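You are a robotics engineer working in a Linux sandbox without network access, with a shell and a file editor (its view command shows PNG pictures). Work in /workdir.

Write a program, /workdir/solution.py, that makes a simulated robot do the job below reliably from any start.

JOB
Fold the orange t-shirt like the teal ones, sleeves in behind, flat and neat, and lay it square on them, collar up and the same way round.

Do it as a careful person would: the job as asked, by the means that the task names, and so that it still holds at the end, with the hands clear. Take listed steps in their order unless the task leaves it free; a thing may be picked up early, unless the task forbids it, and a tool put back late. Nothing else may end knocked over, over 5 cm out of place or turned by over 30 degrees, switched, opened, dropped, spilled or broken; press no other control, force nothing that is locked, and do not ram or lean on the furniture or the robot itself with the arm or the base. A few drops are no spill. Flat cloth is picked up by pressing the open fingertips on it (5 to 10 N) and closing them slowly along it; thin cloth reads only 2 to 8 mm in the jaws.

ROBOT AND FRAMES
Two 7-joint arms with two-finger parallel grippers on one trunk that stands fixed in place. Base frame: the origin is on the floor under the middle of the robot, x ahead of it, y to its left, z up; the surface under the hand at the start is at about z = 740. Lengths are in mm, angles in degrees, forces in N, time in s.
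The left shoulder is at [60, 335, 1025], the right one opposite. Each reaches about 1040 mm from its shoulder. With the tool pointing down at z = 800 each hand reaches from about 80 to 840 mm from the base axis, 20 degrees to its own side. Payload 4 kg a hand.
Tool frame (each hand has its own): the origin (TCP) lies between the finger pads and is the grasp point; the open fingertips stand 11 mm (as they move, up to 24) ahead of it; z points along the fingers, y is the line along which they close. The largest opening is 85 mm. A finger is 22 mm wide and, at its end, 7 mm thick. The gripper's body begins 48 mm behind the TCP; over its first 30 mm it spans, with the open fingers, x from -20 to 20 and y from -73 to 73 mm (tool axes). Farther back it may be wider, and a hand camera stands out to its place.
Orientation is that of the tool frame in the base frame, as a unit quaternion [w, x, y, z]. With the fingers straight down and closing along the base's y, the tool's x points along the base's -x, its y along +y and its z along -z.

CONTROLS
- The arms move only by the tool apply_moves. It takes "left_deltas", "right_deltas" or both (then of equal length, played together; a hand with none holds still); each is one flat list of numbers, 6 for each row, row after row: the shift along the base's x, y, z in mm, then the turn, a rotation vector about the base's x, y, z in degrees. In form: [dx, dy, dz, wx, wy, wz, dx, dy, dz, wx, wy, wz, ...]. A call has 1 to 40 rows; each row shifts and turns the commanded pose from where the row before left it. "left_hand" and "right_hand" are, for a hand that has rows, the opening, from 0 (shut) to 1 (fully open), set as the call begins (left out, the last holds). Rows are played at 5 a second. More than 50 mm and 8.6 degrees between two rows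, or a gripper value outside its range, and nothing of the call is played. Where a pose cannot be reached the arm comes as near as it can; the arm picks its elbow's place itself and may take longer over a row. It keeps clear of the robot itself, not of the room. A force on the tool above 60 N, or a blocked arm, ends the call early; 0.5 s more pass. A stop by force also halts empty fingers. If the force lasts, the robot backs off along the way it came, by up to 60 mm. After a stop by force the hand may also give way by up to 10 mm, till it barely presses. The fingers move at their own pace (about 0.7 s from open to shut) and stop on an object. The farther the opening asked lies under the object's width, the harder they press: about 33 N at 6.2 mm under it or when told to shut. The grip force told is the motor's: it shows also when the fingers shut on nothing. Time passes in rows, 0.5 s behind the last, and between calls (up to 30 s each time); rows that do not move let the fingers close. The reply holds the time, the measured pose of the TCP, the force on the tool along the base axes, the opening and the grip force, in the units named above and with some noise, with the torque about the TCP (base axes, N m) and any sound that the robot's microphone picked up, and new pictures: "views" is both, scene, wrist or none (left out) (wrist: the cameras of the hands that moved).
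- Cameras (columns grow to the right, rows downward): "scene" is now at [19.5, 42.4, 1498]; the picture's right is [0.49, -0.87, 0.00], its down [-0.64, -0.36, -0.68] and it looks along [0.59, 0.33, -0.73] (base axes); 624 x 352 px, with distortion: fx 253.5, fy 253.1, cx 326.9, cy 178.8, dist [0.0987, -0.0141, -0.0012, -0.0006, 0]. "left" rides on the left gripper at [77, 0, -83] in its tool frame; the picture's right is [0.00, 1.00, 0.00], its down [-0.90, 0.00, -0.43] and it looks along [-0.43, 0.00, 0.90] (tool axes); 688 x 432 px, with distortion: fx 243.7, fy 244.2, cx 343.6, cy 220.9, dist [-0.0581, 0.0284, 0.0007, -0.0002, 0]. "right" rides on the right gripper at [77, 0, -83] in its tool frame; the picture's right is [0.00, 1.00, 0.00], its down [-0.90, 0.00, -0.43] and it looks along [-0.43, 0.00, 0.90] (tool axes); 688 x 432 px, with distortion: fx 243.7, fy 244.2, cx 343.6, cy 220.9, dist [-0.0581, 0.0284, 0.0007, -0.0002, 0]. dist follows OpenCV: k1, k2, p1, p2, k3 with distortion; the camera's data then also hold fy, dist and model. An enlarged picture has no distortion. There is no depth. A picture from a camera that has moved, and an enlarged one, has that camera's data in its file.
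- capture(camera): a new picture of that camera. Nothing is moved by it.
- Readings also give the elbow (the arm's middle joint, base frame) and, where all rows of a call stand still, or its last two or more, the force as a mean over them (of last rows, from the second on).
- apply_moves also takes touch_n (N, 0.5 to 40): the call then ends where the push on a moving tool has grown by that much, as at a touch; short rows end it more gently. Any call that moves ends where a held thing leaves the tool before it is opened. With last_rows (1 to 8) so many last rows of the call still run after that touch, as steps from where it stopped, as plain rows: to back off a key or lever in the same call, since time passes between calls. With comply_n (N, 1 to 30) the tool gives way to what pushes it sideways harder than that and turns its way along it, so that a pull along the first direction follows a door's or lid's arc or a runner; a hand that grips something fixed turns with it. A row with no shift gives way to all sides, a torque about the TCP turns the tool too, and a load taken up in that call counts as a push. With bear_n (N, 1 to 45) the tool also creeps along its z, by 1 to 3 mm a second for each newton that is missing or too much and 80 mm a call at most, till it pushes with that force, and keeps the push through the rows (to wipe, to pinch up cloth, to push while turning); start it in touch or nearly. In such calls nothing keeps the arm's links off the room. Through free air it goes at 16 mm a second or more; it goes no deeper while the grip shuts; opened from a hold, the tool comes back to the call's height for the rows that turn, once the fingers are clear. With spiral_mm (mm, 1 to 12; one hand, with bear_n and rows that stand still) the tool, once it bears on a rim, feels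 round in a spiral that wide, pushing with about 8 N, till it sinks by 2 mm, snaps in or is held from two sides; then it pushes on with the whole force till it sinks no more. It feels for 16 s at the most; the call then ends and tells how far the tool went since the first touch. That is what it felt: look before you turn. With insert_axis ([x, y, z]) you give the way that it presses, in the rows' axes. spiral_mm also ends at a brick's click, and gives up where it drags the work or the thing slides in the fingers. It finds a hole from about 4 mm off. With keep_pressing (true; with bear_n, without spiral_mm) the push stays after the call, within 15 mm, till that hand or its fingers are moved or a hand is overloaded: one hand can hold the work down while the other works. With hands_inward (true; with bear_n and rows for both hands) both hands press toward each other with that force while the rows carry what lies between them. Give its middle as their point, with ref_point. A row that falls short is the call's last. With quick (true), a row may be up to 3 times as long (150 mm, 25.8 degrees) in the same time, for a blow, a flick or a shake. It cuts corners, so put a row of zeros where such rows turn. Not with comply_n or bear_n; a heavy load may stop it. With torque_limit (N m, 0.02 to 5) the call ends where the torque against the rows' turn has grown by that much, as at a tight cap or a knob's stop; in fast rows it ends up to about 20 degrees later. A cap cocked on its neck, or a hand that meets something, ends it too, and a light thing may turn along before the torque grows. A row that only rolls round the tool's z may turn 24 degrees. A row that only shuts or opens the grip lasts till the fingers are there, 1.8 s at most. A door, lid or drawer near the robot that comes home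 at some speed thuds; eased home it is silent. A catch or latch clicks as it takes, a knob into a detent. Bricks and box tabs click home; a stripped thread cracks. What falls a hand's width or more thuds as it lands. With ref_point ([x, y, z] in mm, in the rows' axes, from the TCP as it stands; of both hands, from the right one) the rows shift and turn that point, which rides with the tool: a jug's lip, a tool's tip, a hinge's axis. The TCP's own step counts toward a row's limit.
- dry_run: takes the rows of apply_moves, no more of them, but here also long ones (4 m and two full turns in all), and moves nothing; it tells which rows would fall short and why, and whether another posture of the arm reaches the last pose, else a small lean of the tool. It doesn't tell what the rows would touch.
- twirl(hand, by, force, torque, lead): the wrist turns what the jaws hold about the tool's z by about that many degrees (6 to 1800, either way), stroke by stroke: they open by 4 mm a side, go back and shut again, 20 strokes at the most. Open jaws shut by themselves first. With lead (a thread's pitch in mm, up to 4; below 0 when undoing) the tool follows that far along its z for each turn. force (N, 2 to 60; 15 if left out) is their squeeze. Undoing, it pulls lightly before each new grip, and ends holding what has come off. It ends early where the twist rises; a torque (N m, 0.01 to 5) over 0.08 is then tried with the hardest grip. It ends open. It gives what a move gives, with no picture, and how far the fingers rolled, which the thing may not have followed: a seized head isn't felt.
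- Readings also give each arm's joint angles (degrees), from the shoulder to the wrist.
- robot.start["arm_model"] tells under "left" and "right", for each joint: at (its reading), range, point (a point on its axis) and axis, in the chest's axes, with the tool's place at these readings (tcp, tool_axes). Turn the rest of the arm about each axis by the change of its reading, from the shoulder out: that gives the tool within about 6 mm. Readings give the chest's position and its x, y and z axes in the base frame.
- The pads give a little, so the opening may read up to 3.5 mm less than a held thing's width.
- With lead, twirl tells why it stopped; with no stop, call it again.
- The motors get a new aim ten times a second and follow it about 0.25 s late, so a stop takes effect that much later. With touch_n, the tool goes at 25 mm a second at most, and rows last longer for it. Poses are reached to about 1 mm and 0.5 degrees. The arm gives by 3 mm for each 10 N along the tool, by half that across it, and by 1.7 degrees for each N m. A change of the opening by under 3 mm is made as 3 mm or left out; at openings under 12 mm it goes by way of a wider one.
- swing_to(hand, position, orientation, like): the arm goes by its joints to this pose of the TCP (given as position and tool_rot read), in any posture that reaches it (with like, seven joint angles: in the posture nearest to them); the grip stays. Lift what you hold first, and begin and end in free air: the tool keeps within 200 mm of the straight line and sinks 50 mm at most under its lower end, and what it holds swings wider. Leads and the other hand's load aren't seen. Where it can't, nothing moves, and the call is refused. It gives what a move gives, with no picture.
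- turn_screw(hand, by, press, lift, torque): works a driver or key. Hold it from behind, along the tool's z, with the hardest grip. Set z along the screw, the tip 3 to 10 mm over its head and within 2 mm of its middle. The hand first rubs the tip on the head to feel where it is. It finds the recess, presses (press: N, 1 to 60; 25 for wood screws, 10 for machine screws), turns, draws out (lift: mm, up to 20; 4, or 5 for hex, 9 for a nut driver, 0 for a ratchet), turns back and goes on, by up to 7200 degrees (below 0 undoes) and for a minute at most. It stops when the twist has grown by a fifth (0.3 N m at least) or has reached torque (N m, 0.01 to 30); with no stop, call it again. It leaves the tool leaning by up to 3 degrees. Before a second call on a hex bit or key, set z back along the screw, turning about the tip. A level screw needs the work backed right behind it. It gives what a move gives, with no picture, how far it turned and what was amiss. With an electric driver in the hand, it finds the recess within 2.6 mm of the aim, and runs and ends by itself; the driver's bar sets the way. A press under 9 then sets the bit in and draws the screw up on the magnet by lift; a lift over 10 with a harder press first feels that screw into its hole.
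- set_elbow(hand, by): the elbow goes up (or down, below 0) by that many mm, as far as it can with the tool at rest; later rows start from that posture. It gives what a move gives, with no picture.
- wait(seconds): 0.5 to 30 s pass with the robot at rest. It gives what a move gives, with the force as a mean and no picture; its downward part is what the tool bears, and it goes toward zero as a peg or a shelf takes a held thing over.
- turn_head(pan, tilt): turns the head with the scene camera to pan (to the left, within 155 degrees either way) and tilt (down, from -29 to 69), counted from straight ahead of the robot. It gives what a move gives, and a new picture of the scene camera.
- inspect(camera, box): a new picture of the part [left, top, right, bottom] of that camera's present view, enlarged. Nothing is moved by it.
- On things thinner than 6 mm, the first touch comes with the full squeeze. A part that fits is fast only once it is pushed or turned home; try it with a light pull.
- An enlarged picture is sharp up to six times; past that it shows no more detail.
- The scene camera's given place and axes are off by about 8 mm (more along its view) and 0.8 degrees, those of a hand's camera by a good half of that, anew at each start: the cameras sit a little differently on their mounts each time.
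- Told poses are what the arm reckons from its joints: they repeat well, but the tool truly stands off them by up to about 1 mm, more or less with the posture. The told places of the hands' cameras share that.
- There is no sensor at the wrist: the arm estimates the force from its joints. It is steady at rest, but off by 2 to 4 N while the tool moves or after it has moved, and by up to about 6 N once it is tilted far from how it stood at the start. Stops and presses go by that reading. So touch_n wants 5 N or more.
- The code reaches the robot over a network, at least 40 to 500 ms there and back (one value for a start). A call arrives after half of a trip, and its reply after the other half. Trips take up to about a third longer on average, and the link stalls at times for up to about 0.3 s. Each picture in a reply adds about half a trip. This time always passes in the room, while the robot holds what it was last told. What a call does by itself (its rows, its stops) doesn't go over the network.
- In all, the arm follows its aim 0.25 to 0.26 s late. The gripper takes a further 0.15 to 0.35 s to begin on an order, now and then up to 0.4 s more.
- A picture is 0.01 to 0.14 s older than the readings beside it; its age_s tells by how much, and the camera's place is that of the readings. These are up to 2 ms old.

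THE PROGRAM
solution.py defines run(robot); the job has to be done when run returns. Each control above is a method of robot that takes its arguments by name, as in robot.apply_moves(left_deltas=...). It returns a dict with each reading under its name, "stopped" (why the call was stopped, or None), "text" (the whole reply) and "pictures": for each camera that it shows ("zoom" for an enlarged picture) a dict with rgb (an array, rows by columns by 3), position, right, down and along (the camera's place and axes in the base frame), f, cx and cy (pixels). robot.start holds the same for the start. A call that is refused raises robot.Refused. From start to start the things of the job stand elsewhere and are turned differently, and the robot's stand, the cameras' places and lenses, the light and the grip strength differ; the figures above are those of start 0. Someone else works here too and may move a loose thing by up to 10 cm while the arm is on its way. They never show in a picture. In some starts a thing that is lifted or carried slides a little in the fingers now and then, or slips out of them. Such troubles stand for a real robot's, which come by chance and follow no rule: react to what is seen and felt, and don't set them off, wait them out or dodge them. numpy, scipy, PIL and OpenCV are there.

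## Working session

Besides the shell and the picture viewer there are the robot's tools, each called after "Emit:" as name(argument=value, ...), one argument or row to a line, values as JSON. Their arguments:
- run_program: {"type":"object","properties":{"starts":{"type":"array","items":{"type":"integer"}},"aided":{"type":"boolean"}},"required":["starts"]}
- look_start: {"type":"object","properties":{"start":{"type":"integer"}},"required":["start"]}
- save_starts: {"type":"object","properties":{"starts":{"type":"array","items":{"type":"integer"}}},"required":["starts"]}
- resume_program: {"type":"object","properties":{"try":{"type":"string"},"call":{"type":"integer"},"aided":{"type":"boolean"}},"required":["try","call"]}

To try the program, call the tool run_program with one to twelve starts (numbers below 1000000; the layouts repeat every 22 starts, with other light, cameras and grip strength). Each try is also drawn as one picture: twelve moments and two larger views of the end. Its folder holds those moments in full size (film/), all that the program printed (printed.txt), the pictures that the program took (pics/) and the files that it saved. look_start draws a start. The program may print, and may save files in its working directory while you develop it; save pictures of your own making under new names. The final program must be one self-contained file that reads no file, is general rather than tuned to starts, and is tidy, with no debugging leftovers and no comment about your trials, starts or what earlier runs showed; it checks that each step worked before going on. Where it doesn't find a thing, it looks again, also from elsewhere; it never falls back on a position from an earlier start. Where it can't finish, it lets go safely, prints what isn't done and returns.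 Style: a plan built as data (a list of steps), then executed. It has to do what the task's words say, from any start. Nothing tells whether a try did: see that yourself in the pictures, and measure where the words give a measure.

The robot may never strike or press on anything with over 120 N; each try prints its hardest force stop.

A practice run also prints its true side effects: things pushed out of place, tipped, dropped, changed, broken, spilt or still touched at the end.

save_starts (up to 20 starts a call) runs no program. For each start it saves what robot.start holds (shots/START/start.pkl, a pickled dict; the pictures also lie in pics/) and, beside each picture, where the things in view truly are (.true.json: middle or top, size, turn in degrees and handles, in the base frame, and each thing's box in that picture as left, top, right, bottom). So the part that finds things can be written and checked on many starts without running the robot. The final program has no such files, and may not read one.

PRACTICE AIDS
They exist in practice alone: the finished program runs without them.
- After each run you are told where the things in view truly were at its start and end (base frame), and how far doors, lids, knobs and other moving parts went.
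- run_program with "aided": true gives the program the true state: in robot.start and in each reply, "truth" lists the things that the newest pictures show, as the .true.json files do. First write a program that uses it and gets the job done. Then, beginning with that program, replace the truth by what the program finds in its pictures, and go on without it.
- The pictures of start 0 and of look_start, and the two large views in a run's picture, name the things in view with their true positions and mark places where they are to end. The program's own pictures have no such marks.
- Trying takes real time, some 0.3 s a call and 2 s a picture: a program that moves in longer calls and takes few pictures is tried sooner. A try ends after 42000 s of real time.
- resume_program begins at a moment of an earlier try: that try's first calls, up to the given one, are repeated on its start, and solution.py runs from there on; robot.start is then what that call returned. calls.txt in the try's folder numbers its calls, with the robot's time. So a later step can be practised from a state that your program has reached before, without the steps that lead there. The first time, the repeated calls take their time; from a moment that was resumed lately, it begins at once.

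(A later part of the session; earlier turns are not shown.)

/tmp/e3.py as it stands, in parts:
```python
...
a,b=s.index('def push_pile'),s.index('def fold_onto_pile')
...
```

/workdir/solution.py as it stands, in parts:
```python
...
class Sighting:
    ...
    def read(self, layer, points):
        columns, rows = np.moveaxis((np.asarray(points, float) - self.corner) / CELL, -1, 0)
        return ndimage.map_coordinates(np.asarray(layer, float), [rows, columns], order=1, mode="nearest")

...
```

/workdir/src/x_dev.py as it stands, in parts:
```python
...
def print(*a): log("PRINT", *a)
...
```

View /workdir/view/b.png

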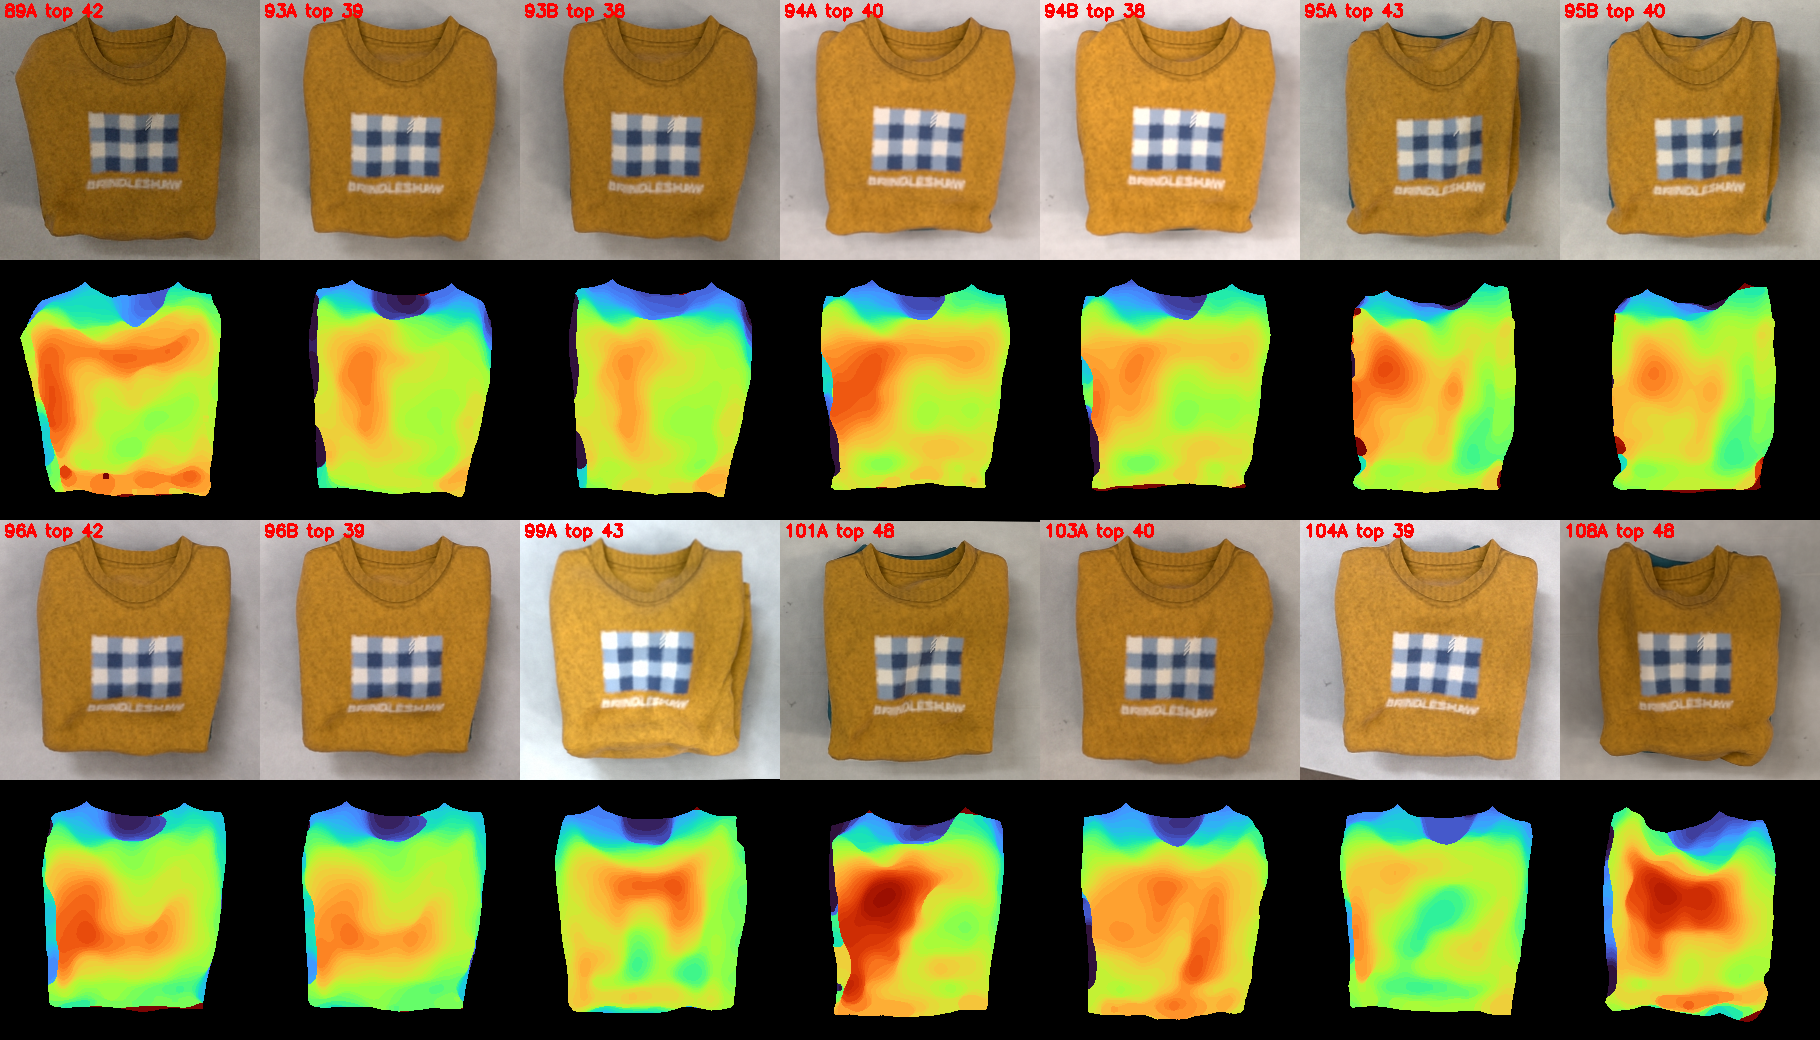

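```bash
cd /workdir; cmp solution.py runs/028_start135/solution.py && cmp solution.py runs/027_start110/solution.py && echo "same as tested"; wc -l solution.py; grep -n -i -E "truth|pickle|open\(|imwrite|imread|debug|todo|layout|earlier run|start [0-9]|print\(" solution.py; echo ---; python3 - <<'E'
import ast,re
s=open('/workdir/solution.py').read(); t=ast.parse(s)
names=[n.name for n in ast.walk(t) if isinstance(n,(ast.FunctionDef,ast.ClassDef))]+[x.id for n in t.body if isinstance(n,ast.Assign) for tg in n.targets for x in ast.walk(tg) if isinstance(x,ast.Name)]+[(a.asname or a.name) for n in t.body if isinstance(n,(ast.Import,ast.ImportFrom)) for a in n.names]
print('unused:',[n for n in names if len(re.findall(r'\b'+n+r'\b',s))<2 and not n.startswith('__')])
E
grep -n "#" solution.py | cut -c1-170; grep -l -i "setback\|not done" runs/02[78]_*/printed.txt
```

```text
same as tested
1591 solution.py
1581:        print(f"Step: {step.aim}")
1585:            print(f"  Setback: {setback}")
1591:    print("Not done: " + "; ".join(step.aim for step in left) if left else "Done: the shirt lies folded on the pile.")
---
unused: []
28:# ---------------------------------------------------------------- plane geometry
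92:# ---------------------------------------------------------------- pictures
270:# ---------------------------------------------------------------- the shirts
271:# The spread shirt's own frame has its origin in the middle of the hem and points to the collar.
279:LONGEST = 520  # the greatest distance between two points of the shirt
280:COLLAR_POINT = 50  # from the middle
281:ROUNDED_EDGES = 7  # by so much a folded shirt is larger than it shows from above
282:COLLAR_RISE = 6  # how far the collar of a folded shirt stands above its chest
512:# ---------------------------------------------------------------- arms
513:# A pose is [x, y, z, yaw, lean_x, lean_y]: the place of the shut fingertips, the side on
514:# which the hand camera sits, and how the fingers lean away from straight down.
523:# Balls that enclose a hand: place in the tool's axes from the fingertips, and radius.
527:BALL_RADII = np.r_[HAND_BALLS[:, 3], 4 * [88], 3 * [55]]  # hand, upper arm, forearm
883:# ---------------------------------------------------------------- where to work
990:# ---------------------------------------------------------------- looking and taking hold
999:        self.teal = self.shirt = None  # the latest sightings
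1000:        self.frame, self.folded = None, ()  # the spread shirt's frame, and which of its sides are folded
1001:        self.slid = np.zeros(2)  # how far the robot has pushed the pile from its place
1154:# ---------------------------------------------------------------- spreading
1156:HEM_GRIP = (17, 15)  # where a corner of the hem is pinched, from the shirt's side and from the hem
1157:TAUT = 6  # by so much the hands part to keep a fold line straight
1246:    elif len(shirt.print) > 50:  # between the sleeves, the print lies to one side and the body to the other
1265:    # The wrists roll least if the end that is to point away from the robot goes to the hand farther from the pile.
1275:# ---------------------------------------------------------------- folding
1276:# With both sides folded in, the shirt is a strip, which is then halved.
1278:# Distances from the shirt's middle line.
1280:FIRST_LINE, SECOND_LINE = (84, 82), (78, 88)  # the pinches for each side, at the hem and at the shoulder
1281:HALF_GRIP = 41  # the pinches for halving
1283:# The hands' way for the second side: across and above the strip, in shares of its width, and the fingers' tilt.
1287:# The hands' way for halving: from the fold toward the collar, above what the shirt lies on, and the fingers' tilt.
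1291:SIDE_GRIP = {"opening": 38, "thinnest": 2.7}  # a thinner pinch has missed the shirt's back
1292:PUSH_GAP = 25  # between the fingers and the pile before they push it
1467:# ---------------------------------------------------------------- checks
1523:# ---------------------------------------------------------------- the plan
```

View /workdir/runs/028_start132/film.png

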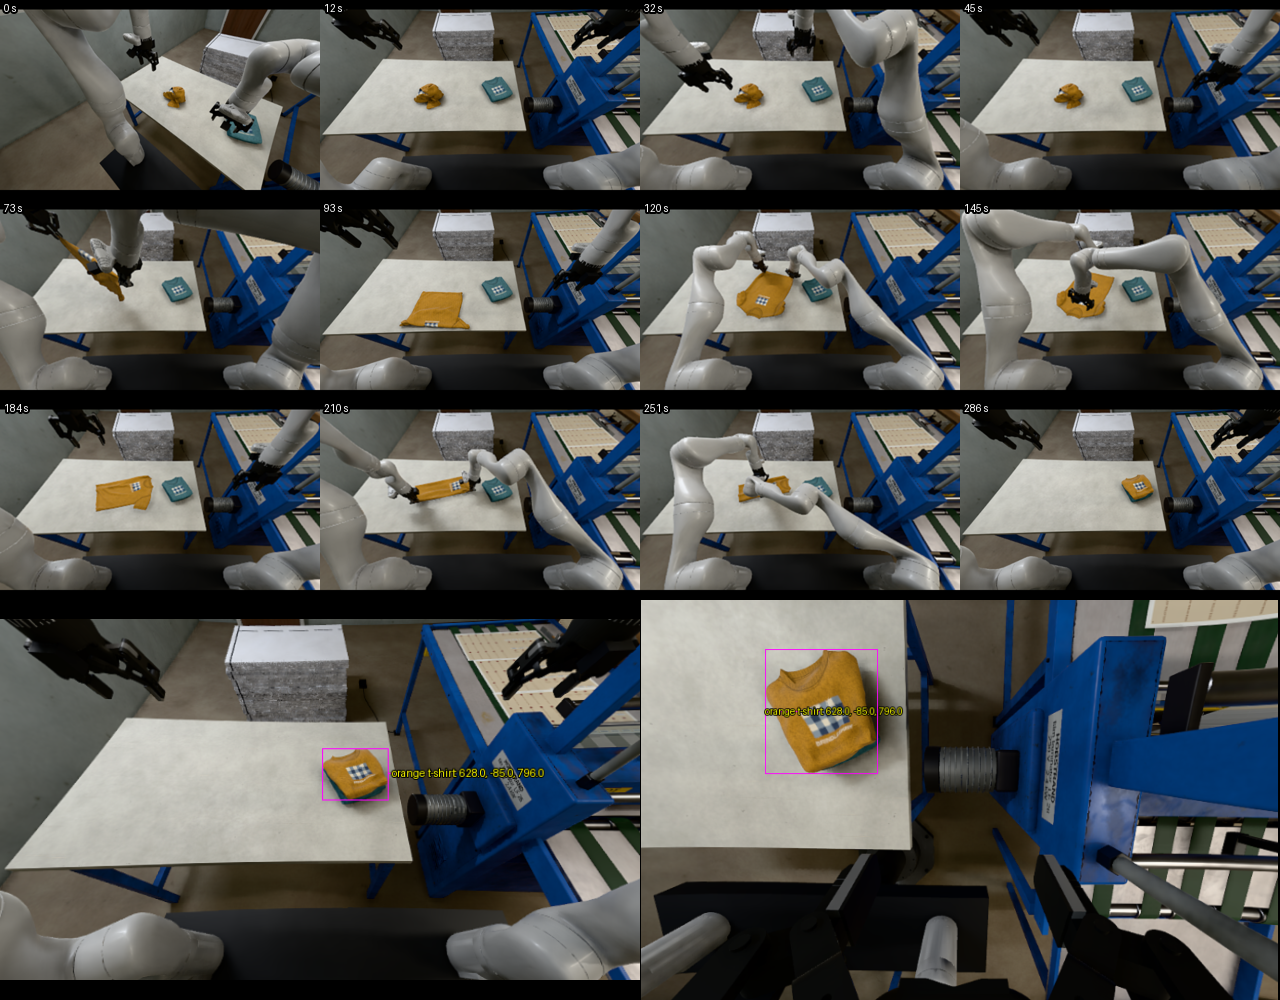

